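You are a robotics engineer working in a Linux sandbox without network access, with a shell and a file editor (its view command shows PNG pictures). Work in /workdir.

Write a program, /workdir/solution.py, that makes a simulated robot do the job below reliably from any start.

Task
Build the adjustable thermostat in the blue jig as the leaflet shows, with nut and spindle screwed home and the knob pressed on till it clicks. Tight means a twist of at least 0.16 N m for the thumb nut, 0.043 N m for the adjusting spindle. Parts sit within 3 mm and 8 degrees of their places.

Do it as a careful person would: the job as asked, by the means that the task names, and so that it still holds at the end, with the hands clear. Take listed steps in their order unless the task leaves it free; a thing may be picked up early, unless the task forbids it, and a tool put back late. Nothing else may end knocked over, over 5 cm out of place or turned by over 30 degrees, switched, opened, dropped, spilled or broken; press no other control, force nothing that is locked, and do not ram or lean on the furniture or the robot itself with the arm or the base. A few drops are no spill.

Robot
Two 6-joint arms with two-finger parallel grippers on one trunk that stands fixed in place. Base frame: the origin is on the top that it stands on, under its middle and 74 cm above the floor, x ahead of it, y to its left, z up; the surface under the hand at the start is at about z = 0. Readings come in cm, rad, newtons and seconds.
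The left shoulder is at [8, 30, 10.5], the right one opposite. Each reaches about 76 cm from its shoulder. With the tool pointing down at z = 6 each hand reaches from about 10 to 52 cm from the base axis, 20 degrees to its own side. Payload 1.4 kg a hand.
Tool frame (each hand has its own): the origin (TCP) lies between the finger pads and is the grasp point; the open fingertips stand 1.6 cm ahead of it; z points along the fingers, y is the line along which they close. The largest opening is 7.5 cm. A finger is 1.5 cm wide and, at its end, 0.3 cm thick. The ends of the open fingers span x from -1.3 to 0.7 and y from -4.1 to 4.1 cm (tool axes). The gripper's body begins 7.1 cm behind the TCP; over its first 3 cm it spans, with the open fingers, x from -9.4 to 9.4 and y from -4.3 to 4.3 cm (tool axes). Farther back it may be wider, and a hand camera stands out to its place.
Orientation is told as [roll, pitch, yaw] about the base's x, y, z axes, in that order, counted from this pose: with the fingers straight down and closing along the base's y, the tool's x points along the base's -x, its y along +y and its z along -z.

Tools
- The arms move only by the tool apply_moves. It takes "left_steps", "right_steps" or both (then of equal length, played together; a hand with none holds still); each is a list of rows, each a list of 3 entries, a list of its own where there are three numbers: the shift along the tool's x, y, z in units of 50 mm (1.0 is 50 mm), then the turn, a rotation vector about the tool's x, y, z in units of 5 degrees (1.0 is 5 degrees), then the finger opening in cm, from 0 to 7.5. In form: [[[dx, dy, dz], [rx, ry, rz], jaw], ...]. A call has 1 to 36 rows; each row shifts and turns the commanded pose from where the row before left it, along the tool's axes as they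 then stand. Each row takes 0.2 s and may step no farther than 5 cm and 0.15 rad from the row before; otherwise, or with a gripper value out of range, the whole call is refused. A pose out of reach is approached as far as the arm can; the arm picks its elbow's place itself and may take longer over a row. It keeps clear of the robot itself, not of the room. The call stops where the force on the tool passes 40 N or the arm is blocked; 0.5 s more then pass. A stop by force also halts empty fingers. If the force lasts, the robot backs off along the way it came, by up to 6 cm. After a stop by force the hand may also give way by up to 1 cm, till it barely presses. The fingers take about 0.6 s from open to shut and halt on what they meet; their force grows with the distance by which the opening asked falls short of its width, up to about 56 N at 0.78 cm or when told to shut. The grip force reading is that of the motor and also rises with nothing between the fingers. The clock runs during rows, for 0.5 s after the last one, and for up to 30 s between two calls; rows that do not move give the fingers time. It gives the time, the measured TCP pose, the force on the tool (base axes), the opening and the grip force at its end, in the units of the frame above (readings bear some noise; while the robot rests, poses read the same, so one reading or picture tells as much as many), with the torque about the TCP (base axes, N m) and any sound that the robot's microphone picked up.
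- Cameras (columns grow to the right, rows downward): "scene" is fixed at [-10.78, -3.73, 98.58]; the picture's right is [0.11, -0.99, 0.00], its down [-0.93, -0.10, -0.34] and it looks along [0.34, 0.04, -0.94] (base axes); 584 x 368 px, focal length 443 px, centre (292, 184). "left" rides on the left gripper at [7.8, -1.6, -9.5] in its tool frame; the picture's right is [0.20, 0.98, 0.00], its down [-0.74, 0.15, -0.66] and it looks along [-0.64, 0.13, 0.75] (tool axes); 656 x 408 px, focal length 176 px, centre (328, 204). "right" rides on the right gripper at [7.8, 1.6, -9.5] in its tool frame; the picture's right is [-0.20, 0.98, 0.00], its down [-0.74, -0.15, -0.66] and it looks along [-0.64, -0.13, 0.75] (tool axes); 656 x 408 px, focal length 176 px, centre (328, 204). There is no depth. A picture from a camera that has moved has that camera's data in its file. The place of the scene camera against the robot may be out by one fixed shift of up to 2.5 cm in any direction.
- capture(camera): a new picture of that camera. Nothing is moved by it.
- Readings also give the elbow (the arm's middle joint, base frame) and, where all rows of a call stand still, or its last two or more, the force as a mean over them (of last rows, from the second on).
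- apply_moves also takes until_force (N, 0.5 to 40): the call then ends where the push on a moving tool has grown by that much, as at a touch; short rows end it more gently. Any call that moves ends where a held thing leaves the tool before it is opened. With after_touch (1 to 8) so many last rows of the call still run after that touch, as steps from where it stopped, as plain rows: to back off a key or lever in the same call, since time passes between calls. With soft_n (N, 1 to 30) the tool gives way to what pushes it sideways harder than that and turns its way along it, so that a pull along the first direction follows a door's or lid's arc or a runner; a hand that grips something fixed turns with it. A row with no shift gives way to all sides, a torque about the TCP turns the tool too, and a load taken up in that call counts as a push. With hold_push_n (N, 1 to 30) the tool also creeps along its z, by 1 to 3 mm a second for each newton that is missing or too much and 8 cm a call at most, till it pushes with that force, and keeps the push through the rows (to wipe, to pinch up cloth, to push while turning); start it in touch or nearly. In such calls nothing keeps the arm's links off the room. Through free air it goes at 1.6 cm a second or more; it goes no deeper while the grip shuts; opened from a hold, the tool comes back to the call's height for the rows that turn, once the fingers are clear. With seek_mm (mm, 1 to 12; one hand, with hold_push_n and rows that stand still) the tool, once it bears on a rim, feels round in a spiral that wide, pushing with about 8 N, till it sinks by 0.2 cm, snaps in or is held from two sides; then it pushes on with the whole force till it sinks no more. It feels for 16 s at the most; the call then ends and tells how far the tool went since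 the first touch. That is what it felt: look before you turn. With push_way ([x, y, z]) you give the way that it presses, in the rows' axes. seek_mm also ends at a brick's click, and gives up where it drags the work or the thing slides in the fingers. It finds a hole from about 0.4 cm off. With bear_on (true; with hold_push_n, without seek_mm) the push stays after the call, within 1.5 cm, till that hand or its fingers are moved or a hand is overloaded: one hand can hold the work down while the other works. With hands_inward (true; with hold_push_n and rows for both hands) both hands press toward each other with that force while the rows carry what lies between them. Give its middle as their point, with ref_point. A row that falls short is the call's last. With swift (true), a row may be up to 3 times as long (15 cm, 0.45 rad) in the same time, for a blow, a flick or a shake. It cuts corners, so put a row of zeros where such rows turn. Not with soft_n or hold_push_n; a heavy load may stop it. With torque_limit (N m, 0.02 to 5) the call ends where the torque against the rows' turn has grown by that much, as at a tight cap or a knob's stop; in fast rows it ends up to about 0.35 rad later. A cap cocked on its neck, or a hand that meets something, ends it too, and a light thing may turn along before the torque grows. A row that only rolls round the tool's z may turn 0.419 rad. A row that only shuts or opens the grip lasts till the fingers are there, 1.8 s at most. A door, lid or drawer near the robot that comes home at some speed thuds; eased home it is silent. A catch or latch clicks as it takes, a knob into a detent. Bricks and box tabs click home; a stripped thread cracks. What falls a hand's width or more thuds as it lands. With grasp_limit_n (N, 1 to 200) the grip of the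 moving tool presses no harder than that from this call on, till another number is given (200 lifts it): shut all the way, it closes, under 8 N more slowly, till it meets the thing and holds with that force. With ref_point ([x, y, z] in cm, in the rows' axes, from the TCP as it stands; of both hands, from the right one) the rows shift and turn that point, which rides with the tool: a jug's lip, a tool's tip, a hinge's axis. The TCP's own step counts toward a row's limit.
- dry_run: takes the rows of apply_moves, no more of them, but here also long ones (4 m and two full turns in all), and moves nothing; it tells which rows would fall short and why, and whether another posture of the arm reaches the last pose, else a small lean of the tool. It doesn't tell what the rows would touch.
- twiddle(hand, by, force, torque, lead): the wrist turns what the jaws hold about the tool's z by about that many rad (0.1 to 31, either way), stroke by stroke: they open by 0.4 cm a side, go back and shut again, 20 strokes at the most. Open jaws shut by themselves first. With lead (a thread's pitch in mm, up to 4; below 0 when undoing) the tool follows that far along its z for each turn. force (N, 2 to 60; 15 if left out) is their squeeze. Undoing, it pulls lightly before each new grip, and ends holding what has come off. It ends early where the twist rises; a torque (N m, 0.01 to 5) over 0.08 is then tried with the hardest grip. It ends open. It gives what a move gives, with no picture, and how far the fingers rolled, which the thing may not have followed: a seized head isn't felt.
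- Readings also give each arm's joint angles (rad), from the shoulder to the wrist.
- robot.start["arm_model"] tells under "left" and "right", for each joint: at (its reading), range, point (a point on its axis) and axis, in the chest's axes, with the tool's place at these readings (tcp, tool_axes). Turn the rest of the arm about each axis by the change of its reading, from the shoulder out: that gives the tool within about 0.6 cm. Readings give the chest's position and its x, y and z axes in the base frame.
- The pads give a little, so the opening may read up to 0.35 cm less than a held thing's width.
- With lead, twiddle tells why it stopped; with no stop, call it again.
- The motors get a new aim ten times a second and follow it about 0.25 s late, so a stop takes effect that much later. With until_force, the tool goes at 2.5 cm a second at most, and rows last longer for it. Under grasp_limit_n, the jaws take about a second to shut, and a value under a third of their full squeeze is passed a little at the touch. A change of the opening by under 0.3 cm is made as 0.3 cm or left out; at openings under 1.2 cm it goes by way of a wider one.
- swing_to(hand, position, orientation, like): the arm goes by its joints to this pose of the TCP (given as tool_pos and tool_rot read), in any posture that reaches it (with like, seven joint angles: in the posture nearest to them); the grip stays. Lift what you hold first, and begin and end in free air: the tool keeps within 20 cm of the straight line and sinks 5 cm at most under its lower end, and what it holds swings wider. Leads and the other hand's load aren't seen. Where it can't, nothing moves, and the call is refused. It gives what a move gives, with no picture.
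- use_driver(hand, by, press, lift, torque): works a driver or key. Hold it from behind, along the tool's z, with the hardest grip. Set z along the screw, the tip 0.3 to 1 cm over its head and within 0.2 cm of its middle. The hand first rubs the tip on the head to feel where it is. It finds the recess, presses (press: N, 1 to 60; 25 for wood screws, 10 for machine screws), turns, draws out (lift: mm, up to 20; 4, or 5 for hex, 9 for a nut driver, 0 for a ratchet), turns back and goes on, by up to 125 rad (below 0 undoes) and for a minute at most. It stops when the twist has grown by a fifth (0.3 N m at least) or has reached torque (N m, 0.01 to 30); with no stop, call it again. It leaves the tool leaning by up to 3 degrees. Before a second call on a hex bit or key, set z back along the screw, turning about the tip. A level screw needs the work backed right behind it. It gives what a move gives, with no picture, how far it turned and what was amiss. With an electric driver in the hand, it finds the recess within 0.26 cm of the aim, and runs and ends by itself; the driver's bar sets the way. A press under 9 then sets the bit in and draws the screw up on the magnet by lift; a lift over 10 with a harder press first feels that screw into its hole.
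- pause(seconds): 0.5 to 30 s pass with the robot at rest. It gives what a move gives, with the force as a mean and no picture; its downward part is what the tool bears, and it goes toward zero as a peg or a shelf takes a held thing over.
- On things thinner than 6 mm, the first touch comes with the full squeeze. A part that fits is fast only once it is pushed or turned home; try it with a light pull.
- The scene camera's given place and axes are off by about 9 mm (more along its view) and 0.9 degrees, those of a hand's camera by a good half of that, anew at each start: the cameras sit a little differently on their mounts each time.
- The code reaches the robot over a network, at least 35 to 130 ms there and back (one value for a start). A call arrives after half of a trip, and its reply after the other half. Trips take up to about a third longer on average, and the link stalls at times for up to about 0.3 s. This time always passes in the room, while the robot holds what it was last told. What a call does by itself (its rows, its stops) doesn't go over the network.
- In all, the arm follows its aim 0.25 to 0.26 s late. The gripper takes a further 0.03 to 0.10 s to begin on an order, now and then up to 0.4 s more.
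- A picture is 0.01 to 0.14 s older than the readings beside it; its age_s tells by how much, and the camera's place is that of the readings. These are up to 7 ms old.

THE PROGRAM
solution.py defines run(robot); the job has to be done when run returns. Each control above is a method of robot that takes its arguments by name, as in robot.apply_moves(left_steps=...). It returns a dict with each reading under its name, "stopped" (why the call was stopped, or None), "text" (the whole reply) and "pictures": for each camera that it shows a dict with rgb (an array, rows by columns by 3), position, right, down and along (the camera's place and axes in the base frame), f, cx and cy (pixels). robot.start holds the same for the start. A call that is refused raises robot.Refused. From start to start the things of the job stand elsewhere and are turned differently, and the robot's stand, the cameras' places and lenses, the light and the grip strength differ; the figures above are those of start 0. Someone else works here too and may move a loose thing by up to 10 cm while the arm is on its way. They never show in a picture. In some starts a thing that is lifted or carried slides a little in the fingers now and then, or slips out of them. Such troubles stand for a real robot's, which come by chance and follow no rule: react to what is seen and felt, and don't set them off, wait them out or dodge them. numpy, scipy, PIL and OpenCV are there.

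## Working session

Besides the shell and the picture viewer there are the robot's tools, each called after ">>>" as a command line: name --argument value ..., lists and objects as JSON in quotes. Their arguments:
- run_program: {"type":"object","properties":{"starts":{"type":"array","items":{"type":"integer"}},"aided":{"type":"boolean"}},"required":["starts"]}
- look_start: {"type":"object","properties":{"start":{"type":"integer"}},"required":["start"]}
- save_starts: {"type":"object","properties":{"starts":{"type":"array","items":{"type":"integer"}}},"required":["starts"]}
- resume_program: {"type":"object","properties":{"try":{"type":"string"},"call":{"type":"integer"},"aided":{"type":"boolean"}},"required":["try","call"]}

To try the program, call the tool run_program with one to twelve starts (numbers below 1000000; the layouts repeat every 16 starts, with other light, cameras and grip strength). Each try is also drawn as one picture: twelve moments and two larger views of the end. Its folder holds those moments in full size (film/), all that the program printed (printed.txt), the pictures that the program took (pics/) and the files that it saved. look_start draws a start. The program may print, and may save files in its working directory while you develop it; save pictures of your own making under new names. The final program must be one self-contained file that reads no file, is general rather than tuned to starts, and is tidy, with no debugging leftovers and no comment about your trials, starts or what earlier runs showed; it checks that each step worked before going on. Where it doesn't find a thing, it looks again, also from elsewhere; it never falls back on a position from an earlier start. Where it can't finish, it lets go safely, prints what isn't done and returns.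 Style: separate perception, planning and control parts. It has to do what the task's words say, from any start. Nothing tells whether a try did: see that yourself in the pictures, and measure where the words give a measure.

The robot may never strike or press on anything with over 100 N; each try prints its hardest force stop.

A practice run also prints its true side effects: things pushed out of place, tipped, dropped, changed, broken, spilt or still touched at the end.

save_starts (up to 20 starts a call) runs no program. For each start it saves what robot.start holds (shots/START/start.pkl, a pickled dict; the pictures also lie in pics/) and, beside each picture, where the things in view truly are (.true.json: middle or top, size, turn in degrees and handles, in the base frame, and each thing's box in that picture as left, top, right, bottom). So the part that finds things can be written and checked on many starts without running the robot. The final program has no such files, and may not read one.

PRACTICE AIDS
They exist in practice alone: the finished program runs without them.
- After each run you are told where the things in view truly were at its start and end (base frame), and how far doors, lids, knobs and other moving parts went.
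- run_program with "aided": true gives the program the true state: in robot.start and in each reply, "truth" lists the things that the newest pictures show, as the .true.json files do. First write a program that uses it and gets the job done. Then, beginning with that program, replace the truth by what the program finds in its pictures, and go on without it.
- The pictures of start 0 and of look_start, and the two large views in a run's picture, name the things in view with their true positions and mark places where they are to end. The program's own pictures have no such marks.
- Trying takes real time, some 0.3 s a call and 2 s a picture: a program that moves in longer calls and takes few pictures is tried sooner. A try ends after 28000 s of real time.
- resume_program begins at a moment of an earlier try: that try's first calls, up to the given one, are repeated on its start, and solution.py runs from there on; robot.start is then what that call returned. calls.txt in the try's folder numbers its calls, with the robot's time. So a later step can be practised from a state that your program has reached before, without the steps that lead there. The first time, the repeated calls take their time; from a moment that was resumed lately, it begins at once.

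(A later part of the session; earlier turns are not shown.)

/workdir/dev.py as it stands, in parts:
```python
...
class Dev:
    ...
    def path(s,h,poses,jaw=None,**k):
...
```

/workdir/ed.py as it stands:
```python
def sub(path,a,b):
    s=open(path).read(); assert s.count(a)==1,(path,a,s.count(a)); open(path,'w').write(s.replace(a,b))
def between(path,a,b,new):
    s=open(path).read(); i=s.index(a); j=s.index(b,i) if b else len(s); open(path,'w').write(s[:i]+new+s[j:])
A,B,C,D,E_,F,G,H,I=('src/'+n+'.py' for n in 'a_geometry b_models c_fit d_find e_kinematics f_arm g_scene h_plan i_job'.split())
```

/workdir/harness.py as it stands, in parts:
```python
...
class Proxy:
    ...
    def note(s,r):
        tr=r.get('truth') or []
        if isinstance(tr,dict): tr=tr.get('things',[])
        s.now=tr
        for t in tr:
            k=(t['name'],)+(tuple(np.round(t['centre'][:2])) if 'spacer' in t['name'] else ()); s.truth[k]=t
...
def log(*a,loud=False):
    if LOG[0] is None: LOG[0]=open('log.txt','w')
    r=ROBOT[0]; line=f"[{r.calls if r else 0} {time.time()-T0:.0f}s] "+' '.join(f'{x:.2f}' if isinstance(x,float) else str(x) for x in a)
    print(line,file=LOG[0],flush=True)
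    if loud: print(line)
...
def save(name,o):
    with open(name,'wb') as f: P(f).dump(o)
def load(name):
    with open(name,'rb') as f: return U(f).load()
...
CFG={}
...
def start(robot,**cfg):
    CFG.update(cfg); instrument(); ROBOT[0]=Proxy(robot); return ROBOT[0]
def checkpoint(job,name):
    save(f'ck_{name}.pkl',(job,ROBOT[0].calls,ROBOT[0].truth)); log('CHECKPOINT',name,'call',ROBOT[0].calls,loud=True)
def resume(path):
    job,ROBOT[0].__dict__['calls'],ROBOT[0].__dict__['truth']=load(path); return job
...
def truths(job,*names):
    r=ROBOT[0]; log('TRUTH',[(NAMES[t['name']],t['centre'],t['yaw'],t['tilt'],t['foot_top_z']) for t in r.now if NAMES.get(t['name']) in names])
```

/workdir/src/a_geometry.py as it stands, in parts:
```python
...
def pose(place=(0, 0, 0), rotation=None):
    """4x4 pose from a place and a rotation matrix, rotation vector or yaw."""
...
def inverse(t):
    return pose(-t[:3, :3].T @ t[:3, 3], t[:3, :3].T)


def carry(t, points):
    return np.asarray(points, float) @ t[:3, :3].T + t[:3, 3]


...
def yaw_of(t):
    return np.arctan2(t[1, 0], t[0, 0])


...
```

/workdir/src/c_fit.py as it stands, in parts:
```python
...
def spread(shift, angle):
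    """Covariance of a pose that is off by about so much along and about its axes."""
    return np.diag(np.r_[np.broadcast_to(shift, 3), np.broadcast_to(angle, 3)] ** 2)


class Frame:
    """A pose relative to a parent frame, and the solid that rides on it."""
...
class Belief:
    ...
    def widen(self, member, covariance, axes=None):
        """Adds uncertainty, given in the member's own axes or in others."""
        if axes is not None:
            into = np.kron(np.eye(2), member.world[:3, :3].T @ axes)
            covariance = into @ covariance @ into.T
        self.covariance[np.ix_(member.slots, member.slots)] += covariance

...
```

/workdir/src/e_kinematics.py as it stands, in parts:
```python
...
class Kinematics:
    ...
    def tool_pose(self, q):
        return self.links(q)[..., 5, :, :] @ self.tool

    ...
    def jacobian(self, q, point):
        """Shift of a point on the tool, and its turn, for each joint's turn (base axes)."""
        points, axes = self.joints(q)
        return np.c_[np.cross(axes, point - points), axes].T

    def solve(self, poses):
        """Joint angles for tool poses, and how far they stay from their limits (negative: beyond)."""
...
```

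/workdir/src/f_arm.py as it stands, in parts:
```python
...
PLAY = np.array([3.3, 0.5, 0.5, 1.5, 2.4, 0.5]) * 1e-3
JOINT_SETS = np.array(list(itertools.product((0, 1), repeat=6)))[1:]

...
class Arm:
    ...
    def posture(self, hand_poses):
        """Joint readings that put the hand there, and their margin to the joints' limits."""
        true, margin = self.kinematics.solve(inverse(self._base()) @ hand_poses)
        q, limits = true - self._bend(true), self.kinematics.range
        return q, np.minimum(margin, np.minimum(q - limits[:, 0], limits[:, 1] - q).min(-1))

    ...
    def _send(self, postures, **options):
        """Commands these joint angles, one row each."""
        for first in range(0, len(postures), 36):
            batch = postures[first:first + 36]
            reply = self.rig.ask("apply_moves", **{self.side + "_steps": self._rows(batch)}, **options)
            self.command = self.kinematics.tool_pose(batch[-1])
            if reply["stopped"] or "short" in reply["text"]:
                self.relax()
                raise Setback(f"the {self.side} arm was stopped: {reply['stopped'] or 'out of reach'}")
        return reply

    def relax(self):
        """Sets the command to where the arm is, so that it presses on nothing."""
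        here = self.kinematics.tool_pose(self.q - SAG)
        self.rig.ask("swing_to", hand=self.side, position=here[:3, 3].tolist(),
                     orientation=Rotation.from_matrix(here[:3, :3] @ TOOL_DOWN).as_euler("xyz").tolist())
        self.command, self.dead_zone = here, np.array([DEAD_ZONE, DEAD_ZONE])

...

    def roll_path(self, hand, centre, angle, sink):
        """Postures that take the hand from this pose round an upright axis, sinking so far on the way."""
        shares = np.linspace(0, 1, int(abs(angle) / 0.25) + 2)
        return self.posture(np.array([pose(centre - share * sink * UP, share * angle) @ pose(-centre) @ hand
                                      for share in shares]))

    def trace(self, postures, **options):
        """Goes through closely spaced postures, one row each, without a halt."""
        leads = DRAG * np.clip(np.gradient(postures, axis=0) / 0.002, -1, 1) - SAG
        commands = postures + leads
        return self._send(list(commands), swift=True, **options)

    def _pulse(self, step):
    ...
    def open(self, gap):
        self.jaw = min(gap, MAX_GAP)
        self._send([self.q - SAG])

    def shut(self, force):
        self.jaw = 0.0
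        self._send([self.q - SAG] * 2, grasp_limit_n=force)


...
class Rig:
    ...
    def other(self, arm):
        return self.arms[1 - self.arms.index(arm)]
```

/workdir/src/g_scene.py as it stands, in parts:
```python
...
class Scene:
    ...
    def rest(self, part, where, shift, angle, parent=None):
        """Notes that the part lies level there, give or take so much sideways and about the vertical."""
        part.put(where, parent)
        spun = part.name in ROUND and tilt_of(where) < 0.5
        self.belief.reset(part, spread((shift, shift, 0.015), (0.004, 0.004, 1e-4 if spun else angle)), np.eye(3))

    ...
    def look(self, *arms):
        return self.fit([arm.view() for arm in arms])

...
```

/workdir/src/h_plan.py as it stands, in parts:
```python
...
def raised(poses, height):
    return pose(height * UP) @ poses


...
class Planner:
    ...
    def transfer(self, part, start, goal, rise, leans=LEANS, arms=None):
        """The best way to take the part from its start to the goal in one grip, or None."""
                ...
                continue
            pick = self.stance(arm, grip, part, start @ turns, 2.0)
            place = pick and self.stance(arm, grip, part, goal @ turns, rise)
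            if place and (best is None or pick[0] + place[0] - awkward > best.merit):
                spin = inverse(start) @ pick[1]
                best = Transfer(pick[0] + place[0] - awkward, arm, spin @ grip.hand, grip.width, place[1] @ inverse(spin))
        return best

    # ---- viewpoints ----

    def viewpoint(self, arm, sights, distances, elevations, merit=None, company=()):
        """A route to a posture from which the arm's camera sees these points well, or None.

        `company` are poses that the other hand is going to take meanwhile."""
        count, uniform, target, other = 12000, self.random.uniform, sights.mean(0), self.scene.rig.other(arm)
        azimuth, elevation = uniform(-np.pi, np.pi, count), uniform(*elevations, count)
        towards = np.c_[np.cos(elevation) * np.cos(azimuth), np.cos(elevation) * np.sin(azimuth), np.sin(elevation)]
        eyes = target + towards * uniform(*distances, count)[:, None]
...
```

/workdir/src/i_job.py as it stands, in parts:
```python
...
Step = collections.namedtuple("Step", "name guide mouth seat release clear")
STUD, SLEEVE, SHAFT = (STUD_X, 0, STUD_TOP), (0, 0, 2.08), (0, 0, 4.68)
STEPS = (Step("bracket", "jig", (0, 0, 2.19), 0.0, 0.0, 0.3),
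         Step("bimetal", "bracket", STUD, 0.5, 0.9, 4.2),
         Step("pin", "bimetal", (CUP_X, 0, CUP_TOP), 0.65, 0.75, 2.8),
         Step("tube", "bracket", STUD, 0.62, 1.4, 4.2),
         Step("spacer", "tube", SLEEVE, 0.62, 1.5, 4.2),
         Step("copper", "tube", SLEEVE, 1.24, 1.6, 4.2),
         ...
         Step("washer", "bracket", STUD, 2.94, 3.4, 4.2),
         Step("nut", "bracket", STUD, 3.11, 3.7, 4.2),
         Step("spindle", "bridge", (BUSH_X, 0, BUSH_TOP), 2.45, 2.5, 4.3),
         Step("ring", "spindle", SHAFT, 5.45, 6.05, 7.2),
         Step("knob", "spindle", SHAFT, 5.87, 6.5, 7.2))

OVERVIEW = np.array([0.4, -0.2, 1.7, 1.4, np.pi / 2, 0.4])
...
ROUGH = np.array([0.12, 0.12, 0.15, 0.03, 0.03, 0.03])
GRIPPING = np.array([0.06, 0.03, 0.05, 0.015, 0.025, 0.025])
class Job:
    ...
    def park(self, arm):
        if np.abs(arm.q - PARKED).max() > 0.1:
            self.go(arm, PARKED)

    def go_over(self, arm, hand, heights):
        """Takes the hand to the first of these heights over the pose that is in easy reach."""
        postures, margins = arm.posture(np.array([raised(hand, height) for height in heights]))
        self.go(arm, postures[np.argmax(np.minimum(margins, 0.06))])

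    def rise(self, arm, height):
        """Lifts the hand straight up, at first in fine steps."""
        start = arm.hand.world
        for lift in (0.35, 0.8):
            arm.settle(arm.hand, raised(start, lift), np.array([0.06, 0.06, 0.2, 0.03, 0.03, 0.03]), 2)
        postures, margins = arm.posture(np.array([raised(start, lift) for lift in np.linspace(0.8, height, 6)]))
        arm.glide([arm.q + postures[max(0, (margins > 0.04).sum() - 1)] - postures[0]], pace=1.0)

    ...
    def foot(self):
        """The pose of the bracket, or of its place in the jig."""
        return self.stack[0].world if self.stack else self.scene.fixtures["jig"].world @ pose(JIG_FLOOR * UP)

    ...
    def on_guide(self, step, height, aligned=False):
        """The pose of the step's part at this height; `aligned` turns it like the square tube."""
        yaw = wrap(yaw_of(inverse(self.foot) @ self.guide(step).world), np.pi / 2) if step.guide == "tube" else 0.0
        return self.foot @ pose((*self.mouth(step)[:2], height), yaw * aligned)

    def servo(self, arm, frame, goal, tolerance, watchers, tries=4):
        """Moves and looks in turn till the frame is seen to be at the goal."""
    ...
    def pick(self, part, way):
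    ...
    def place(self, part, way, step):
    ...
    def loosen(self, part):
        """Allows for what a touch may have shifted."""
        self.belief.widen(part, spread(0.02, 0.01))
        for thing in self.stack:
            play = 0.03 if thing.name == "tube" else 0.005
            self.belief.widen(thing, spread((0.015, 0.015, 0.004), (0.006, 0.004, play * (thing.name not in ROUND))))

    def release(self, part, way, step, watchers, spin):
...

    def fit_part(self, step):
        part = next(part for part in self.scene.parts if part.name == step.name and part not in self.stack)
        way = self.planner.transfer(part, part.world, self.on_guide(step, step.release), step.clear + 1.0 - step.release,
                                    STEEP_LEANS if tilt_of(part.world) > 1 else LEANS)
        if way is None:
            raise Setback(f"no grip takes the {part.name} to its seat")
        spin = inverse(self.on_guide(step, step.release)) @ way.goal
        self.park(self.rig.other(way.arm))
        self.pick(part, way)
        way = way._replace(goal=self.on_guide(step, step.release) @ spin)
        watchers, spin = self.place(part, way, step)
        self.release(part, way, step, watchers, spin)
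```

View /workdir/v/s0.png

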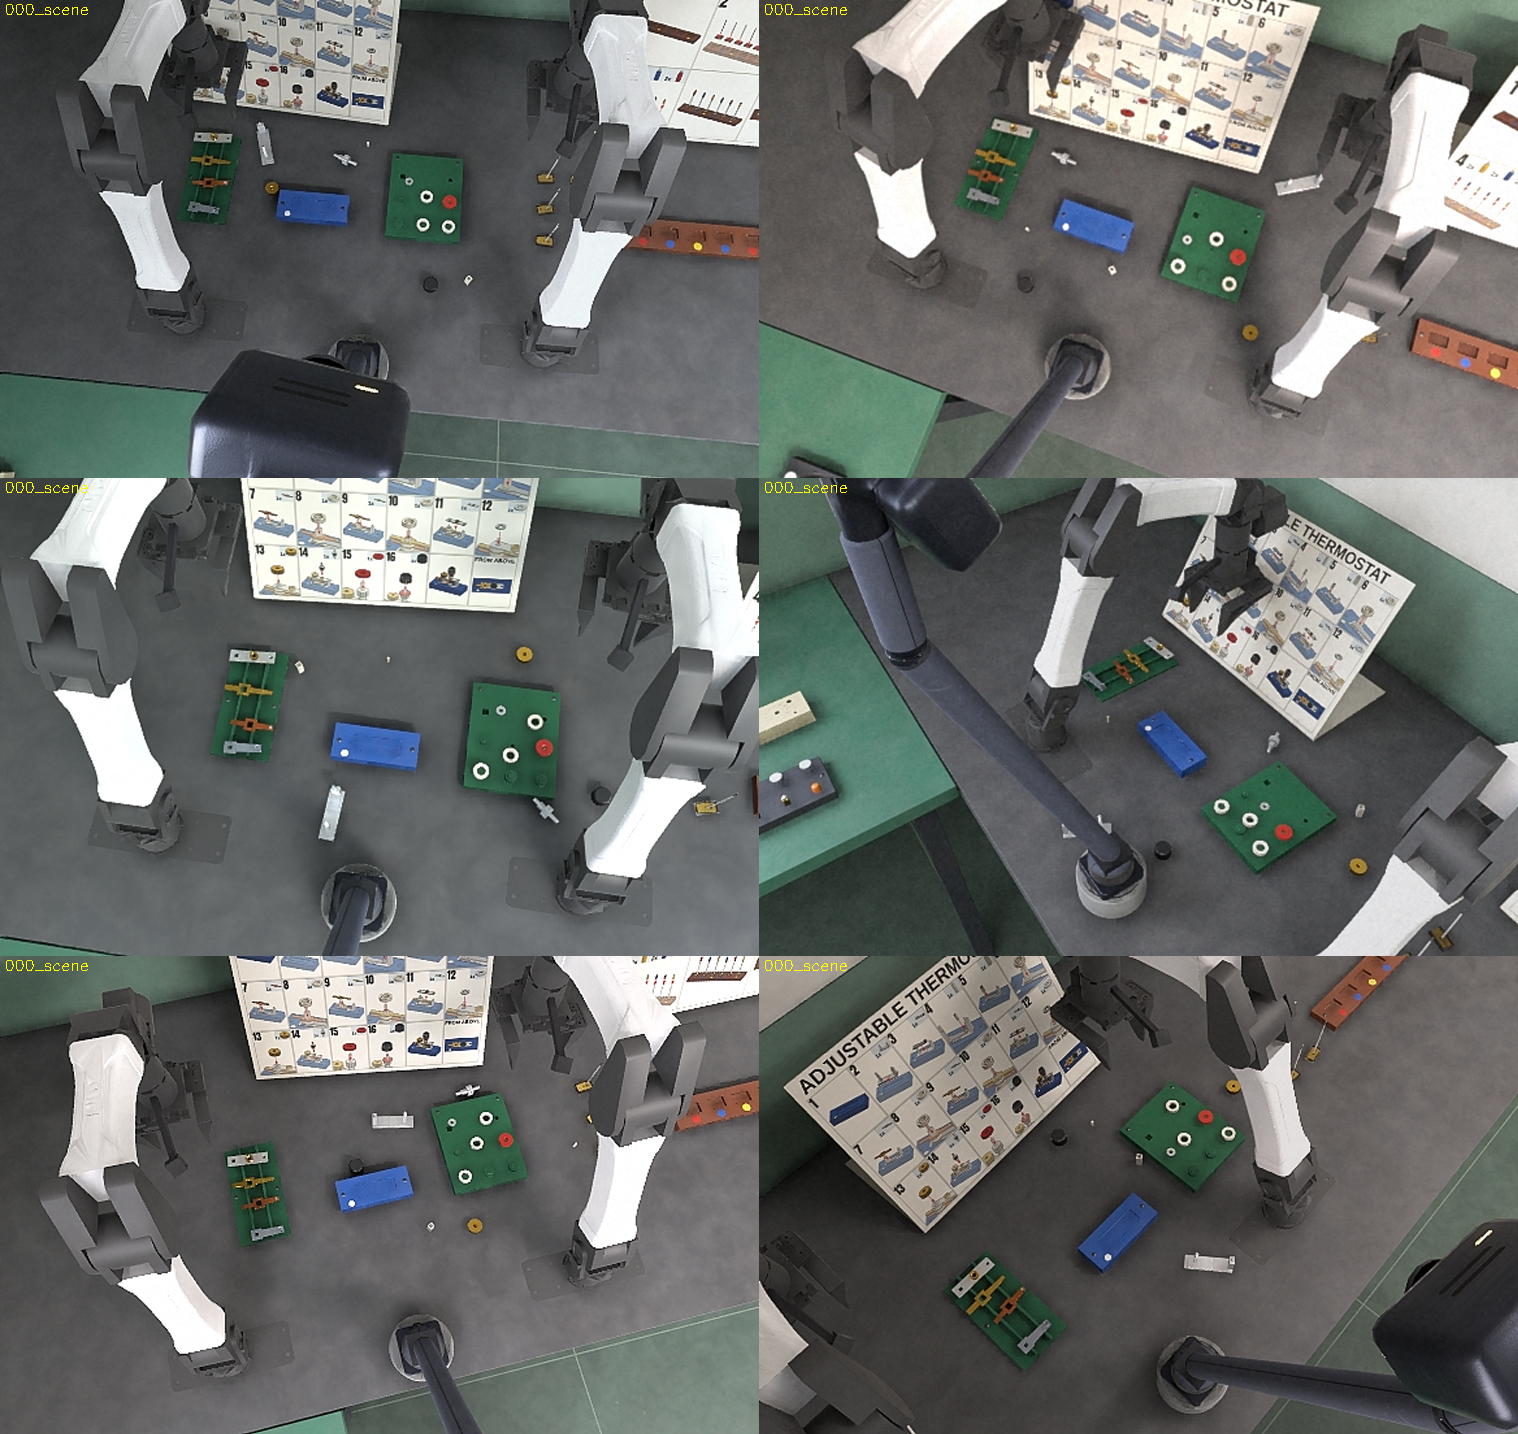

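```bash
cd /workdir && grep -n "test\|CHECK\|STROKE" runs/018_start5/log.txt | cut -c1-250 | tail -75
```

```text
40:[1400 248s] STROKE 1 hand 186.89 part 179.00
49:[1409 301s] STROKE 2 hand 188.43 part 180.00
58:[1418 353s] STROKE 3 hand 188.18 part 180.00
67:[1427 397s] STROKE 4 hand 188.24 part 180.00
76:[1436 442s] STROKE 5 hand 189.15 part 180.00
85:[1445 488s] STROKE 6 hand 187.43 part 181.00
96:[1457 537s] STROKE 7 hand 187.98 part 179.00
105:[1466 579s] STROKE 8 hand 187.16 part 180.00
116:[1478 624s] STROKE 9 hand 187.90 part 180.00
125:[1487 668s] STROKE 10 hand 187.90 part 181.00
134:[1497 711s] STROKE 11 hand 188.54 part 178.00
143:[1506 745s] STROKE 12 hand 189.68 part 43.00
148:[1514 769s] test8 tip [-2.15  0.02  3.59] q6 1.638 lag [  3.  14.  -3.  -2.  12. -17.] T [-0.02, 0.04, 0.08] F [-1.2, 1.7, -0.3] grip 2.27 7.40 []
149:[1515 777s] test8 tip [-2.13  0.01  3.56] q6 1.558 lag [  1.  21. -10.   5.   8. -29.] T [-0.03, 0.01, 0.04] F [-2.9, 2.2, -0.4] grip 2.24 4.50 []
150:[1516 785s] test8 tip [-1.97 -0.08  3.54] q6 1.401 lag [  6.  19.  -7.   0.   4. -50.] T [-0.04, -0.07, 0.19] F [-2.8, 2.4, -0.5] grip 2.27 7.90 []
158:[1523 801s] test15 tip [-2.03 -0.11  3.55] q6 1.350 lag [  3.  16.  -5.  -0.   8. -33.] T [-0.06, -0.02, 0.18] F [-3.2, 2.9, 0.1] grip 2.27 10.90 []
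159:[1524 809s] test15 tip [-2.04 -0.15  3.56] q6 1.282 lag [  8.  28. -18.  10.   9. -43.] T [0.0, 0.03, 0.22] F [-2.5, 2.7, 0.4] grip 2.31 11.90 []
160:[1525 817s] test15 tip [-1.97 -0.18  3.52] q6 1.126 lag [  8.  21. -12.   4.   9. -49.] T [-0.04, 0.0, 0.12] F [-1.8, 3.0, 0.2] grip 2.34 14.70 []
168:[1539 894s] test25 tip [-2.03 -0.15  3.57] q6 1.122 lag [  8.  18.  -7.   1.   6. -33.] T [0.01, 0.05, 0.14] F [-1.5, 3.1, 0.4] grip 2.31 22.80 []
169:[1540 902s] test25 tip [-2.04 -0.11  3.55] q6 1.051 lag [ 10.  26. -16.  10.   6. -39.] T [0.03, 0.01, 0.13] F [-2.4, 3.3, 1.0] grip 2.31 22.80 []
170:[1541 913s] test25 tip [-2.05 -0.11  3.53] q6 0.870 lag [  5.  21.  -8.   5.  -2. -20.] T [0.08, 0.02, 0.09] F [-1.9, 2.2, -0.7] grip 2.24 22.80 []
178:[1548 933s] test40 tip [-2.06 -0.22  3.57] q6 0.811 lag [  5.  23. -14.   7.   6. -13.] T [0.05, -0.01, 0.01] F [-2.8, 3.6, 0.3] grip 2.17 32.50 []
179:[1549 941s] test40 tip [-2.03 -0.19  3.53] q6 0.746 lag [  8.  19.  -9.   1.   5. -42.] T [0.01, 0.01, 0.22] F [-3.4, 3.3, -0.4] grip 2.17 32.20 []
180:[1550 950s] test40 tip [-2.04 -0.24  3.52] q6 0.608 lag [ 10.  25. -16.   5.   5. -58.] T [-0.01, 0.01, 0.35] F [-2.2, 3.9, -0.1] grip 2.17 32.40 []
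186:[1556 959s] CHECKPOINT 11 call 1556
218:[1620 1079s] CHECKPOINT 12a call 1620
243:[1653 1196s] STROKE 1 hand 189.64 part 190.00
252:[1663 1238s] STROKE 2 hand 188.45 part 189.00
261:[1673 1297s] STROKE 3 hand 187.13 part 180.00
270:[1685 1345s] STROKE 4 hand 188.10 part 188.00
279:[1693 1382s] STROKE 5 hand 188.27 part 190.00
288:[1701 1420s] STROKE 6 hand 187.52 part 189.00
297:[1710 1462s] STROKE 7 hand 186.90 part 187.00
306:[1720 1506s] STROKE 8 hand 188.07 part 189.00
315:[1729 1551s] STROKE 9 hand 188.32 part 190.00
324:[1738 1598s] STROKE 10 hand 188.08 part 190.00
333:[1747 1652s] STROKE 11 hand 189.90 part 87.00
338:[1755 1681s] test3 tip [ 0.75 -0.03  4.6 ] q6 1.595 lag [ -0.  23. -15.  11.   6. -20.] T [-0.05, -0.01, 0.12] F [-2.1, 3.4, -0.2] grip 1.71 7.30 []
339:[1756 1689s] test3 tip [ 0.75 -0.03  4.58] q6 1.517 lag [  0.  24. -13.   7.   4. -34.] T [-0.02, 0.01, 0.08] F [-1.6, 2.7, -0.5] grip 1.71 7.30 []
340:[1757 1701s] test3 tip [ 0.81 -0.09  4.58] q6 1.326 lag [  7.  21.  -9.   6.   4. -20.] T [0.02, 0.0, 0.1] F [-1.1, 3.4, -0.2] grip 1.71 5.80 []
348:[1764 1730s] test6 tip [ 0.77 -0.04  4.61] q6 1.292 lag [  5.  17.  -8.   3.   9. -23.] T [-0.05, 0.0, 0.14] F [-1.9, 3.1, -0.5] grip 1.71 7.30 []
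349:[1765 1739s] test6 tip [ 0.79 -0.09  4.61] q6 1.212 lag [  6.  25. -15.  10.   4. -28.] T [-0.02, -0.03, 0.09] F [-2.8, 2.8, -0.2] grip 1.71 9.00 []
350:[1766 1747s] test6 tip [ 0.82 -0.18  4.61] q6 1.054 lag [  6.  22. -10.   1.   3. -48.] T [-0.03, 0.04, 0.08] F [-2.4, 2.2, -1.1] grip 1.71 8.60 []
358:[1774 1769s] test12 tip [ 0.82 -0.2   4.62] q6 1.008 lag [  6.  23. -14.   8.   3. -23.] T [0.02, -0.02, 0.08] F [-3.4, 2.6, -0.3] grip 1.68 11.10 []
359:[1775 1778s] test12 tip [ 0.8  -0.14  4.64] q6 0.930 lag [  8.  21.  -8.   1.   3. -34.] T [-0.08, -0.03, 0.12] F [-2.7, 4.9, 0.1] grip 1.68 10.70 []
360:[1776 1785s] test12 tip [ 0.8  -0.15  4.64] q6 0.780 lag [ 10.  29. -21.  12.   4. -51.] T [0.03, 0.02, 0.13] F [-1.8, 3.1, -0.4] grip 1.68 11.30 []
368:[1783 1805s] test25 tip [ 0.77 -0.1   4.65] q6 0.717 lag [ 10.  24. -17.   9.   9. -31.] T [-0.08, 0.0, 0.19] F [-3.4, 4.6, -0.3] grip 1.68 22.20 []
369:[1784 1815s] test25 tip [ 0.78 -0.13  4.64] q6 0.647 lag [  8.  21. -10.   3.   4. -34.] T [-0.04, -0.03, 0.16] F [-3.4, 3.7, -0.7] grip 1.68 23.00 []
370:[1785 1823s] test25 tip [ 0.85 -0.11  4.64] q6 0.500 lag [  8.  21. -10.   5.   2. -48.] T [-0.05, -0.03, 0.12] F [-3.9, 3.8, -0.2] grip 1.68 22.50 []
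376:[1792 1832s] CHECKPOINT 12 call 1792
```

```bash
cd /workdir && grep -n "turn tip\|part in bracket" runs/018_start5/log.txt | cut -c1-200 | awk 'NR<=64' | sed -e 's/grip.*//' | head -70; python3 - <<'E'
import pickle
s=pickle.load(open('/workdir/shots/5/start.pkl','rb')); print(s.keys()); print(s['text'])
E
```

```text
28:[1389 194s] turn tip [-1.96 -0.05  4.07] q6 -1.407 lag [  4. -18.  16.  -2.  -5. -64.] T [0.06, -0.04, 0.06] F [1.9, -2.8, 0.5] 
30:[1391 200s] part in bracket [-2.1   0.    3.54]
36:[1398 241s] turn tip [-1.99  0.03  4.02] q6 -1.398 lag [  3. -16.  17.  -7. -10. -41.] T [-0.06, 0.02, 0.05] F [2.6, -2.3, 1.7] 
38:[1400 248s] part in bracket [-2.1   0.    3.52]
45:[1407 294s] turn tip [-1.95 -0.05  3.98] q6 -1.394 lag [  4. -14.  17.  -8.  -3. -39.] T [0.01, 0.04, 0.1] F [2.5, -2.7, 2.1] 
47:[1409 301s] part in bracket [-2.11 -0.02  3.48]
54:[1416 348s] turn tip [-1.93 -0.19  3.91] q6 -1.376 lag [  5. -13.  16.  -5.   6. -60.] T [0.0, 0.02, 0.01] F [2.3, -2.3, 2.1] 
56:[1418 353s] part in bracket [-2.11 -0.02  3.44]
63:[1425 391s] turn tip [-1.89 -0.2   4.  ] q6 -1.374 lag [  2. -14.  18.  -6.   0. -65.] T [0.07, 0.0, 0.06] F [2.0, -2.2, 2.5] 
65:[1427 397s] part in bracket [-2.11 -0.01  3.41]
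72:[1434 437s] turn tip [-1.93 -0.25  3.9 ] q6 -1.378 lag [  2. -11.  14.  -4.   2. -58.] T [0.04, 0.02, 0.02] F [1.7, -3.7, 1.2] 
74:[1436 442s] part in bracket [-2.11 -0.02  3.34]
81:[1443 481s] turn tip [-1.89 -0.2   3.86] q6 -1.374 lag [  1. -15.  19.  -6.  -2. -67.] T [0.07, 0.02, 0.07] F [0.9, -3.5, 2.6] 
83:[1445 488s] part in bracket [-2.1  -0.    3.31]
92:[1455 531s] turn tip [-1.9  -0.14  3.85] q6 -1.377 lag [  2. -14.  16.  -2.  -2. -64.] T [0.03, 0.02, 0.06] F [0.8, -3.6, 2.7] 
94:[1457 537s] part in bracket [-2.11 -0.01  3.27]
101:[1464 574s] turn tip [-1.99 -0.15  3.83] q6 -1.373 lag [  3. -15.  17.  -7.  -3. -61.] T [0.01, 0.02, 0.03] F [1.3, -2.9, 2.0] 
103:[1466 579s] part in bracket [-2.1   0.01  3.21]
112:[1476 618s] turn tip [-2.    0.01  3.7 ] q6 -1.370 lag [  4. -19.  21.  -8.  -8. -64.] T [-0.02, 0.01, 0.08] F [1.0, -3.0, 1.6] 
114:[1478 624s] part in bracket [-2.09  0.02  3.17]
121:[1485 661s] turn tip [-1.96 -0.19  3.76] q6 -1.368 lag [  1. -14.  17.  -6.  -3. -68.] T [0.03, 0.07, 0.06] F [0.5, -4.1, 2.7] 
123:[1487 668s] part in bracket [-2.1  -0.    3.14]
130:[1495 707s] turn tip [-1.96 -0.16  3.64] q6 -1.368 lag [  4. -14.  16.  -4.   1. -67.] T [0.01, 0.08, 0.11] F [2.3, -2.6, 1.5] 
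132:[1497 711s] part in bracket [-2.11 -0.01  3.1 ]
139:[1504 740s] turn tip [-1.89 -0.2   3.57] q6 -1.392 lag [  1. -14.  12.  -4.   1. -41.] T [-0.04, -0.06, 0.24] F [0.4, -3.1, 1.8] 
141:[1506 745s] part in bracket [-2.11 -0.01  3.1 ]
152:[1518 789s] part in bracket [-2.11 -0.01  3.1 ]
162:[1527 826s] part in bracket [-2.1  -0.01  3.09]
172:[1543 920s] part in bracket [-2.11 -0.    3.1 ]
182:[1552 957s] part in bracket [-2.11 -0.01  3.1 ]
231:[1642 1131s] turn tip [ 0.82 -0.08  4.46] q6 -1.387 lag [  4. -18.  19.  -7.  -5. -63.] T [-0.02, -0.04, 0.05] F [2.1, -3.3, 2.1] 
233:[1644 1141s] part in bracket [0.73 0.   2.42]
239:[1651 1191s] turn tip [ 0.85 -0.02  4.63] q6 -1.411 lag [  5. -17.  19.  -9.  -6. -42.] T [0.0, 0.01, 0.13] F [2.2, -3.2, 2.0] 
241:[1653 1196s] part in bracket [ 0.73 -0.02  2.58]
248:[1661 1233s] turn tip [ 0.84 -0.06  4.69] q6 -1.416 lag [  4. -17.  18. -10.  -5. -39.] T [-0.08, 0.01, 0.04] F [2.1, -3.4, 1.6] 
250:[1663 1238s] part in bracket [ 0.72 -0.01  2.69]
257:[1671 1291s] turn tip [ 0.79 -0.02  4.89] q6 -1.385 lag [  4. -19.  18.  -8. -10. -64.] T [0.0, 0.02, 0.06] F [2.6, -2.7, 2.4] 
259:[1673 1297s] part in bracket [ 0.73 -0.01  2.87]
266:[1683 1339s] turn tip [0.79 0.   5.14] q6 -1.414 lag [  5. -18.  18. -11.  -8. -38.] T [-0.02, -0.02, 0.08] F [2.1, -2.7, 1.7] 
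268:[1685 1345s] part in bracket [0.73 0.   2.84]
275:[1691 1377s] turn tip [0.77 0.   5.05] q6 -1.392 lag [  6. -16.  15.  -5.  -7. -62.] T [-0.07, -0.02, 0.04] F [2.0, -2.5, 2.4] 
277:[1693 1382s] part in bracket [0.73 0.01 2.81]
284:[1699 1416s] turn tip [ 0.81 -0.02  4.91] q6 -1.390 lag [  5. -19.  22. -11.  -7. -62.] T [-0.03, -0.04, 0.02] F [1.3, -2.3, 2.4] 
286:[1701 1420s] part in bracket [0.73 0.   2.75]
293:[1708 1456s] turn tip [ 0.81 -0.05  4.78] q6 -1.391 lag [  4. -18.  19.  -9.  -7. -63.] T [0.01, -0.01, 0.0] F [2.2, -2.9, 2.9] 
295:[1710 1462s] part in bracket [0.72 0.   2.7 ]
302:[1718 1501s] turn tip [ 0.81 -0.03  4.77] q6 -1.394 lag [  6. -16.  17.  -6.  -3. -60.] T [0.04, -0.03, 0.07] F [0.8, -3.5, 1.2] 
304:[1720 1506s] part in bracket [0.72 0.01 2.65]
311:[1727 1546s] turn tip [ 0.81 -0.04  4.73] q6 -1.388 lag [  5. -14.  13.  -2.  -4. -63.] T [-0.02, -0.03, 0.03] F [1.2, -3.3, 1.7] 
313:[1729 1551s] part in bracket [0.72 0.01 2.6 ]
320:[1736 1592s] turn tip [0.78 0.01 4.7 ] q6 -1.397 lag [  5. -19.  21. -11.  -7. -58.] T [-0.03, 0.0, 0.04] F [1.7, -3.3, 2.8] 
322:[1738 1598s] part in bracket [0.72 0.   2.54]
329:[1745 1645s] turn tip [0.74 0.07 4.54] q6 -1.422 lag [  4. -20.  16. -10. -13. -31.] T [-0.01, -0.04, 0.06] F [2.1, -3.1, 1.2] 
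331:[1747 1652s] part in bracket [0.72 0.   2.52]
342:[1759 1707s] part in bracket [ 0.72 -0.    2.49]
352:[1768 1754s] part in bracket [0.73 0.   2.5 ]
362:[1778 1791s] part in bracket [ 0.73 -0.    2.5 ]
372:[1787 1829s] part in bracket [ 0.73 -0.01  2.5 ]
dict_keys(['stopped', 'text', 'time', 'left_tool_pos', 'left_tool_rot', 'left_ft_force', 'left_wrist_torque', 'left_finger_gap', 'left_grasp_force', 'left_joint angles', 'left_elbow', 'right_tool_pos', 'right_tool_rot', 'right_ft_force', 'right_wrist_torque', 'right_finger_gap', 'right_grasp_force', 'right_joint angles', 'right_elbow', 'chest position', 'chest axes', 'pictures', 'arm_model'])
time: 0.0
left_tool_pos: [39.8, 29.45, 11.63]
left_tool_rot: [-0.011, 0.012, 0.007]
left_ft_force: [-0.2, -0.3, -1.6]
left_wrist_torque: [0.02, -0.02, 0.01]
left_finger_gap: 7.49
left_grasp_force: 0.1
left_joint angles: [0.009, 0.442, 0.0, 1.321, 1.391, 1.56, 0.016]
left_elbow: [19.3, 29.9, 34.4]
right_tool_pos: [39.86, -29.46, 12.23]
right_tool_rot: [0.009, 0.018, -0.005]
right_ft_force: [-0.3, -0.1, 0.3]
right_wrist_torque: [0.04, -0.03, -0.01]
right_finger_gap: 7.49
right_grasp_force: 0.1
right_joint angles: [0.01, 0.452, 0.0, 1.281, 1.426, 1.56, 0.016]
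right_elbow: [19.5, -29.89, 34.21]
chest position: [0.0, -0.0, 10.5]
chest axes: [[1.0, 0.0, 0.0], [0.0, 1.0, 0.0], [0.0, 0.0, 1.0]]
```

```bash
cd /workdir && cat > /tmp/e.py <<'E'
from ed import *
sub(I,'''Step("nut", "bracket", STUD, 3.11, 3.7, 4.2),
         Step("spindle", "bridge", (BUSH_X, 0, BUSH_TOP), 2.45, 2.5, 4.3),
         Step("ring", "spindle", SHAFT, 5.45, 6.05, 7.2),
         Step("knob", "spindle", SHAFT, 5.87, 6.5, 7.2))
''','''Step("nut", "bracket", STUD, 3.58, 3.7, 4.2),
         Step("spindle", "bridge", (BUSH_X, 0, BUSH_TOP), 3.0, 3.05, 4.3),
         Step("ring", "spindle", SHAFT, 5.45, 6.05, 7.2),
         Step("knob", "spindle", SHAFT, 5.87, 6.7, 7.2))

# A thread's pitch, the height of its part when home, that of the fingertips over the part's foot,
# and the grips for running it down and for making it tight.
Thread = collections.namedtuple("Thread", "pitch home bite light_grip firm_grip tight")
THREADS = {"nut": Thread(0.08, 3.1, 0.5, 10.0, 40.0, 0.16), "spindle": Thread(0.1, 2.45, 2.15, 5.0, 15.0, 0.043)}
''')
sub(F,'''        return self._send(list(commands), swift=True, **options)
''','''        return self._send([*commands] + [commands[-1]] * hold, swift=True)

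    def push(self, point, force, posture):
        """Bears down on a point with this force, which the joints yield about this posture."""
        torques = self.kinematics.jacobian(self.q, point)[2] * -force / 100
        now, goal = self.kinematics.solve(self.command)[0], posture + torques / STIFFNESS - SAG
        return self._send([*np.linspace(now, goal, 4)[1:], goal, goal])
''')
sub(F,'def trace(self, postures, **options):','def trace(self, postures, hold=0):')
sub(F,'JOINT_SETS =','STIFFNESS = np.array([80.0, 80.0, 80.0, 10.0, 10.0, 10.0])      # N m for each rad\nJOINT_SETS =')
between(F,'    def roll_path','    def trace','')
sub(F,"self._send([self.q - SAG] * 2, grasp_limit_n=force)","self._send([self.q - SAG] * 3, grasp_limit_n=force)")
sub(H,'''    # ---- viewpoints ----
''','''    def stroke(self, hand):
        """The arm that can best roll round this upright hand's axis, and the hand's turns in a clockwise stroke."""
        options = []
        for arm in self.scene.rig.arms:
            outward = hand[:2, 3] - arm.foot.place[:2]
            angles = yaw_of(hand @ pose(rotation=TOOL_DOWN)) - np.arctan2(*outward[::-1]) + np.linspace(-1.9, 1.9, 17)
            turns = np.array([pose(rotation=angle) for angle in angles])
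            margins = arm.posture(np.array([hand @ turns, raised(hand @ turns, 1.0)]))[1].min(0)
            options.append((np.minimum(margins, 0.3).sum() - 10 * (margins.min() < 0.04), arm, turns))
        return max(options, key=lambda option: option[0])[1:]

    # ---- viewpoints ----
''')
sub(I,'''    def fit_part(self, step):''','''    def height_of(self, part):
        return carry(inverse(self.foot), part.place)[2]

    def screw_home(self, part, step):
        thread, width = THREADS[part.name], CONTACTS[part.name][0][3]

        def hand(lift=0.0):
            return self.on_guide(step, self.height_of(part) + thread.bite + TIP + lift) @ pose(rotation=TOOL_DOWN)
        arm, turns = self.planner.stroke(hand())
        tip, heights = Frame(pose(TIP * UP), arm.hand), []
        self.park(self.rig.other(arm))
        arm.open(width + 1.2)
        top = part.shape.box[1, 2] - thread.bite
        self.go_over(arm, hand() @ turns[0], top + np.array([2.0, 1.5, 1.0]))
        for lift in np.arange(top + 0.5, 0.5, -1.0):
            self.servo(arm, tip, lambda: hand(lift) @ turns[0] @ tip.local, ROUGH, [arm], 2)
        for _ in range(24):
            self.servo(arm, tip, lambda: hand() @ turns[0] @ tip.local, GRIPPING * [1, 1.3, 2, 1.7, 1, 4], [arm])
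            arm.shut(thread.light_grip)
            sinks = np.linspace(0, 0.6 * thread.pitch, len(turns)) + 0.2
            arm.trace(arm.posture(np.array([hand(-sink) @ turned for sink, turned in zip(sinks, turns)]))[0], hold=2)
            self.note(arm, "stroke")
            arm.open(width + 1.2)
            self.scene.rest(part, self.on_guide(step, max(self.height_of(part) - 0.3 * thread.pitch, thread.home - 0.05)),
                            0.03, 0, self.stack[0])
            self.belief.widen(part, spread((0, 0, 0.1), (0.02, 0.02, 0)))
            self.loosen(part)
            self.scene.look(arm)
            arm.trace(arm.posture(hand() @ turns[::-1])[0])
            arm.relax()
            self.scene.look(arm)
            heights.append(self.height_of(part))
            self.note(arm, "height", heights[-1])
            if len(heights) > 3 and heights[-1] < thread.home + 0.12 and heights[-3] - heights[-1] < 0.5 * thread.pitch:
                break
        return arm, turns, hand, tip

    def fit_part(self, step):''')
E
PYTHONPATH=. python3 /tmp/e.py && cat > solution.py <<'E'
import sys; sys.path.insert(0,'/workdir')
from harness import *
DATA=[]
def run(robot):
    robot=start(robot,keep=False,pulses=False); job=resume('/workdir/runs/014_start5/ck_10.pkl'); self=job
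    ask=Rig.ask
    def ask2(s,control,**k):
        r=ask(s,control,**k)
        extra=[l for l in r['text'].split('\n') if l and not l.startswith(('left_','right_','chest','time'))]
        keys=[k for k in r if k not in robot.start and k not in('truth',)]
        if control=='apply_moves' and (any(w in r['text'].lower() for w in ('click','crack','thud','sound','hear')) or CFG.get('all')): log('TEXT',extra,{k:r[k] for k in keys})
        return r
    Rig.ask=ask2
    def rep(arm,tag,*more):
        S=arm.side; l=robot.last; lag=(arm.kinematics.solve(arm.command)[0]+SAG-arm.q)
        if tag=='height': log('HEIGHT',*more); truths(job,'nut','spindle'); return
        DATA.append((tag,S,arm.q.copy(),lag,l[S+'_wrist_torque'],l[S+'_ft_force'],l[S+'_grasp_force'],arm.kinematics.jacobian(arm.q,arm.kinematics.tool_pose(arm.q)[:3,3]))); save('data.pkl',DATA)
        log(tag,'tip',carry(inverse(self.foot)@arm.hand.world,[0,0,TIP]),'q6',f'{arm.q[5]:.3f}','lag',(lag*1e3).round(),'T',l[S+'_wrist_torque'],'F',l[S+'_ft_force'],'grip',l[S+'_finger_gap'],l[S+'_grasp_force'])
    Job.note=staticmethod(rep)
    def test(part,step,arm,turns,hand,tip,forces):
        width=CONTACTS[part.name][0][3]
        for f in forces:
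            self.servo(arm, tip, lambda: hand() @ turns[0] @ tip.local, GRIPPING * [1, 1.3, 2, 1.7, 1, 4], [arm])
            if f: arm.shut(f)
            qs=arm.posture(np.array([hand(-.2)@turns[0]@pose(rotation=a) for a in np.arange(0,1.21,.05)]))[0]
            cm=qs+DRAG*np.clip(np.gradient(qs,axis=0)/.002,-1,1)-SAG
            for k in range(1,len(cm)-2,3):
                arm._send(list(cm[k:k+3])); rep(arm,f'test{f}')
            arm.open(width+1.2); self.loosen(part); self.scene.look(arm); truths(job,part.name,'bracket')
            arm.trace(arm.posture(np.array([hand()@turns[0]@pose(rotation=a) for a in np.arange(1.2,-.01,-.2)]))[0]); arm.relax()
        self.rise(arm,3.5)
    try:
        for a in job.rig.arms: a.relax()
        step=STEPS[11]; self.fit_part(step); part=self.stack[-1]; truths(job,'nut')
        r=self.screw_home(part,step); checkpoint(job,'11a'); test(part,step,*r,(0,10,25,40,200)); checkpoint(job,'11')
        step=STEPS[12]; self.fit_part(step); part=self.stack[-1]; truths(job,'spindle','bracket')
        r=self.screw_home(part,step); checkpoint(job,'12a'); test(part,step,*r,(0,5,12,25,40,200)); checkpoint(job,'12')
        step=STEPS[13]; self.fit_part(step); truths(job,'ring','spindle','bracket'); checkpoint(job,'13')
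        step=STEPS[14]
        part = next(part for part in self.scene.parts if part.name == step.name and part not in self.stack)
        way = self.planner.transfer(part, part.world, self.on_guide(step, step.release), step.clear + 1.0 - step.release)
        spin = inverse(self.on_guide(step, step.release)) @ way.goal
        self.park(self.rig.other(way.arm)); self.pick(part, way); arm=way.arm
        way = way._replace(goal=self.on_guide(step, step.release) @ spin)
        watchers, spin = self.place(part, way, step); checkpoint(job,'14a'); CFG['all']=True
        arm.shut(200); 
        for f in (2,4,6,8,11,14,17,20,24,28):
            hold=arm.posture(self.on_guide(step,self.height_of(part)-.05)@spin@inverse(part.local))[0]
            arm.push(part.place,f,hold); rep(arm,f'push{f}'); self.loosen(part); self.scene.look(*watchers); log('knob',carry(inverse(self.foot),part.place)); truths(job,'knob','bracket')
            if 'click' in robot.last['text']: break
        arm.relax(); rep(arm,'relaxed')
        self.release(part,way,step,watchers,spin); truths(job,'knob','ring','spindle','bracket')
        for a in job.rig.arms: self.park(a)
    except Exception: log(traceback.format_exc(),loud=True)
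E
python3 - <<'E'
import sys; sys.path.insert(0,'/workdir')
from harness import *
job=load('/workdir/runs/018_start5/ck_12.pkl')[0]
for st,h in ((STEPS[11],3.1+.5),(STEPS[12],3+2.15)):
    hand=job.on_guide(st,h+TIP)@pose(rotation=TOOL_DOWN)
    arm,turns=job.planner.stroke(hand); q,m=arm.posture(hand@turns); print(arm.side,q[:,5],m)
E
```

```text
left [ 1.74  1.5   1.27  1.04  0.82  0.6   0.39  0.18 -0.03 -0.24 -0.45 -0.67 -0.88 -1.11 -1.33 -1.56 -1.81] [0.29 0.39 0.38 0.37 0.36 0.35 0.34 0.33 0.33 0.33 0.34 0.35 0.36 0.37 0.38 0.39 0.25]
left [ 1.75  1.51  1.28  1.05  0.83  0.61  0.39  0.18 -0.03 -0.24 -0.46 -0.67 -0.89 -1.11 -1.34 -1.57 -1.81] [0.29 0.31 0.29 0.28 0.26 0.25 0.24 0.23 0.23 0.23 0.24 0.25 0.26 0.28 0.29 0.31 0.25]
```

>>> resume_program --try "014_start5" --call 1332 --aided true

```text
start 5: the program ran to its end; ended at 2190 s after 512 calls; force stops 0; side effects: none; picture: runs/019_start5/film.png
truly, at the start (base frame, cm): thermostat bracket middle [43.5, -3.5, 2.1], turned -86.0 degrees; bimetal strip middle [25.2, 20.7, 1.8], turned -91.0 degrees; ceramic spacer middle [25.5, -14.6, 2.7], turned -90.0 degrees; copper contact blade middle [29.8, 21.0, 1.6], turned -90.0 degrees; ceramic spacer middle [27.8, -18.7, 1.9], turned -96.0 degrees; brass contact blade middle [34.4, 20.9, 1.4], turned -92.0 degrees; ceramic spacer middle [34.8, -23.2, 1.9], turned -52.0 degrees; steel bridge middle [38.5, 21.3, 1.8], turned -84.0 degrees; washer middle [33.9, -18.7, 1.7], turned -76.0 degrees; red stop ring middle [30.3, -23.4, 2.6], turned -90.0 degrees; thumb nut middle [22.9, 10.3, 0.6], turned 13.0 degrees; adjusting spindle middle [39.3, 9.8, 0.9], turned -35.0 degrees; black knob middle [34.6, -4.3, 0.9], turned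 62.0 degrees; stiff-lead thermostat middle [37.6, -41.2, 4.7], turned -84.0 degrees; stiff-lead thermostat middle [31.4, -41.1, 4.7], turned -77.0 degrees; stiff-lead thermostat middle [37.6, -47.3, 4.7], turned -103.0 degrees
truly, at the end (base frame, cm): thermostat bracket middle [28.3, -1.6, 4.3], turned 105.0 degrees; copper contact blade middle [28.8, -3.4, 3.6], turned 104.0 degrees; ceramic spacer middle [28.8, -3.6, 3.9], turned 42.0 degrees; brass contact blade middle [28.6, -2.9, 4.1], turned 104.0 degrees; ceramic spacer middle [28.8, -3.6, 4.6], turned -67.0 degrees; steel bridge middle [28.2, -1.2, 5.3], turned 105.0 degrees; red stop ring middle [30.3, -23.4, 2.6], turned -90.0 degrees; thumb nut middle [28.8, -3.7, 5.9], turned -163.0 degrees; adjusting spindle middle [28.1, -1.0, 6.9], turned 36.0 degrees; black knob middle [34.6, -4.3, 0.9], turned 62.0 degrees; thermostat leaflet middle [60.8, 1.8, 13.3], turned -96.0 degrees; stiff-lead thermostat middle [25.2, -41.0, 4.7], turned -94.0 degrees; stiff-lead thermostat middle [31.4, -41.1, 4.7], turned -77.0 degrees; stiff-lead thermostat middle [37.6, -41.2, 4.7], turned -84.0 degrees
[1525 881s] CHECKPOINT 11a call 1525
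[1615 1402s] CHECKPOINT 11 call 1615
[1812 2193s] CHECKPOINT 12a call 1812
[1844 2290s] Traceback (most recent call last):
  File "solution.py", line 37, in run
    r=self.screw_home(part,step); checkpoint(job,'12a'); test(part,step,*r,(0,5,12,25,40,200)); checkpoint(job,'12')
                                                         ~~~~^^^^^^^^^^^^^^^^^^^^^^^^^^^^^^^^^
  File "solution.py", line 28, in test
    arm._send(list(cm[k:k+3])); rep(arm,f'test{f}')
    ~~~~~~~~~^^^^^^^^^^^^^^^^^
  File "/workdir/src/f_arm.py", line 157, in _send
    raise Setback(f"the {self.side} arm was stopped: {reply['stopped'] or 'out of reach'}")
f_arm.Setback: the right arm was stopped: stopped in row 3 (right hand): the held thing left the tool; the commanded pose is now the measured one
```

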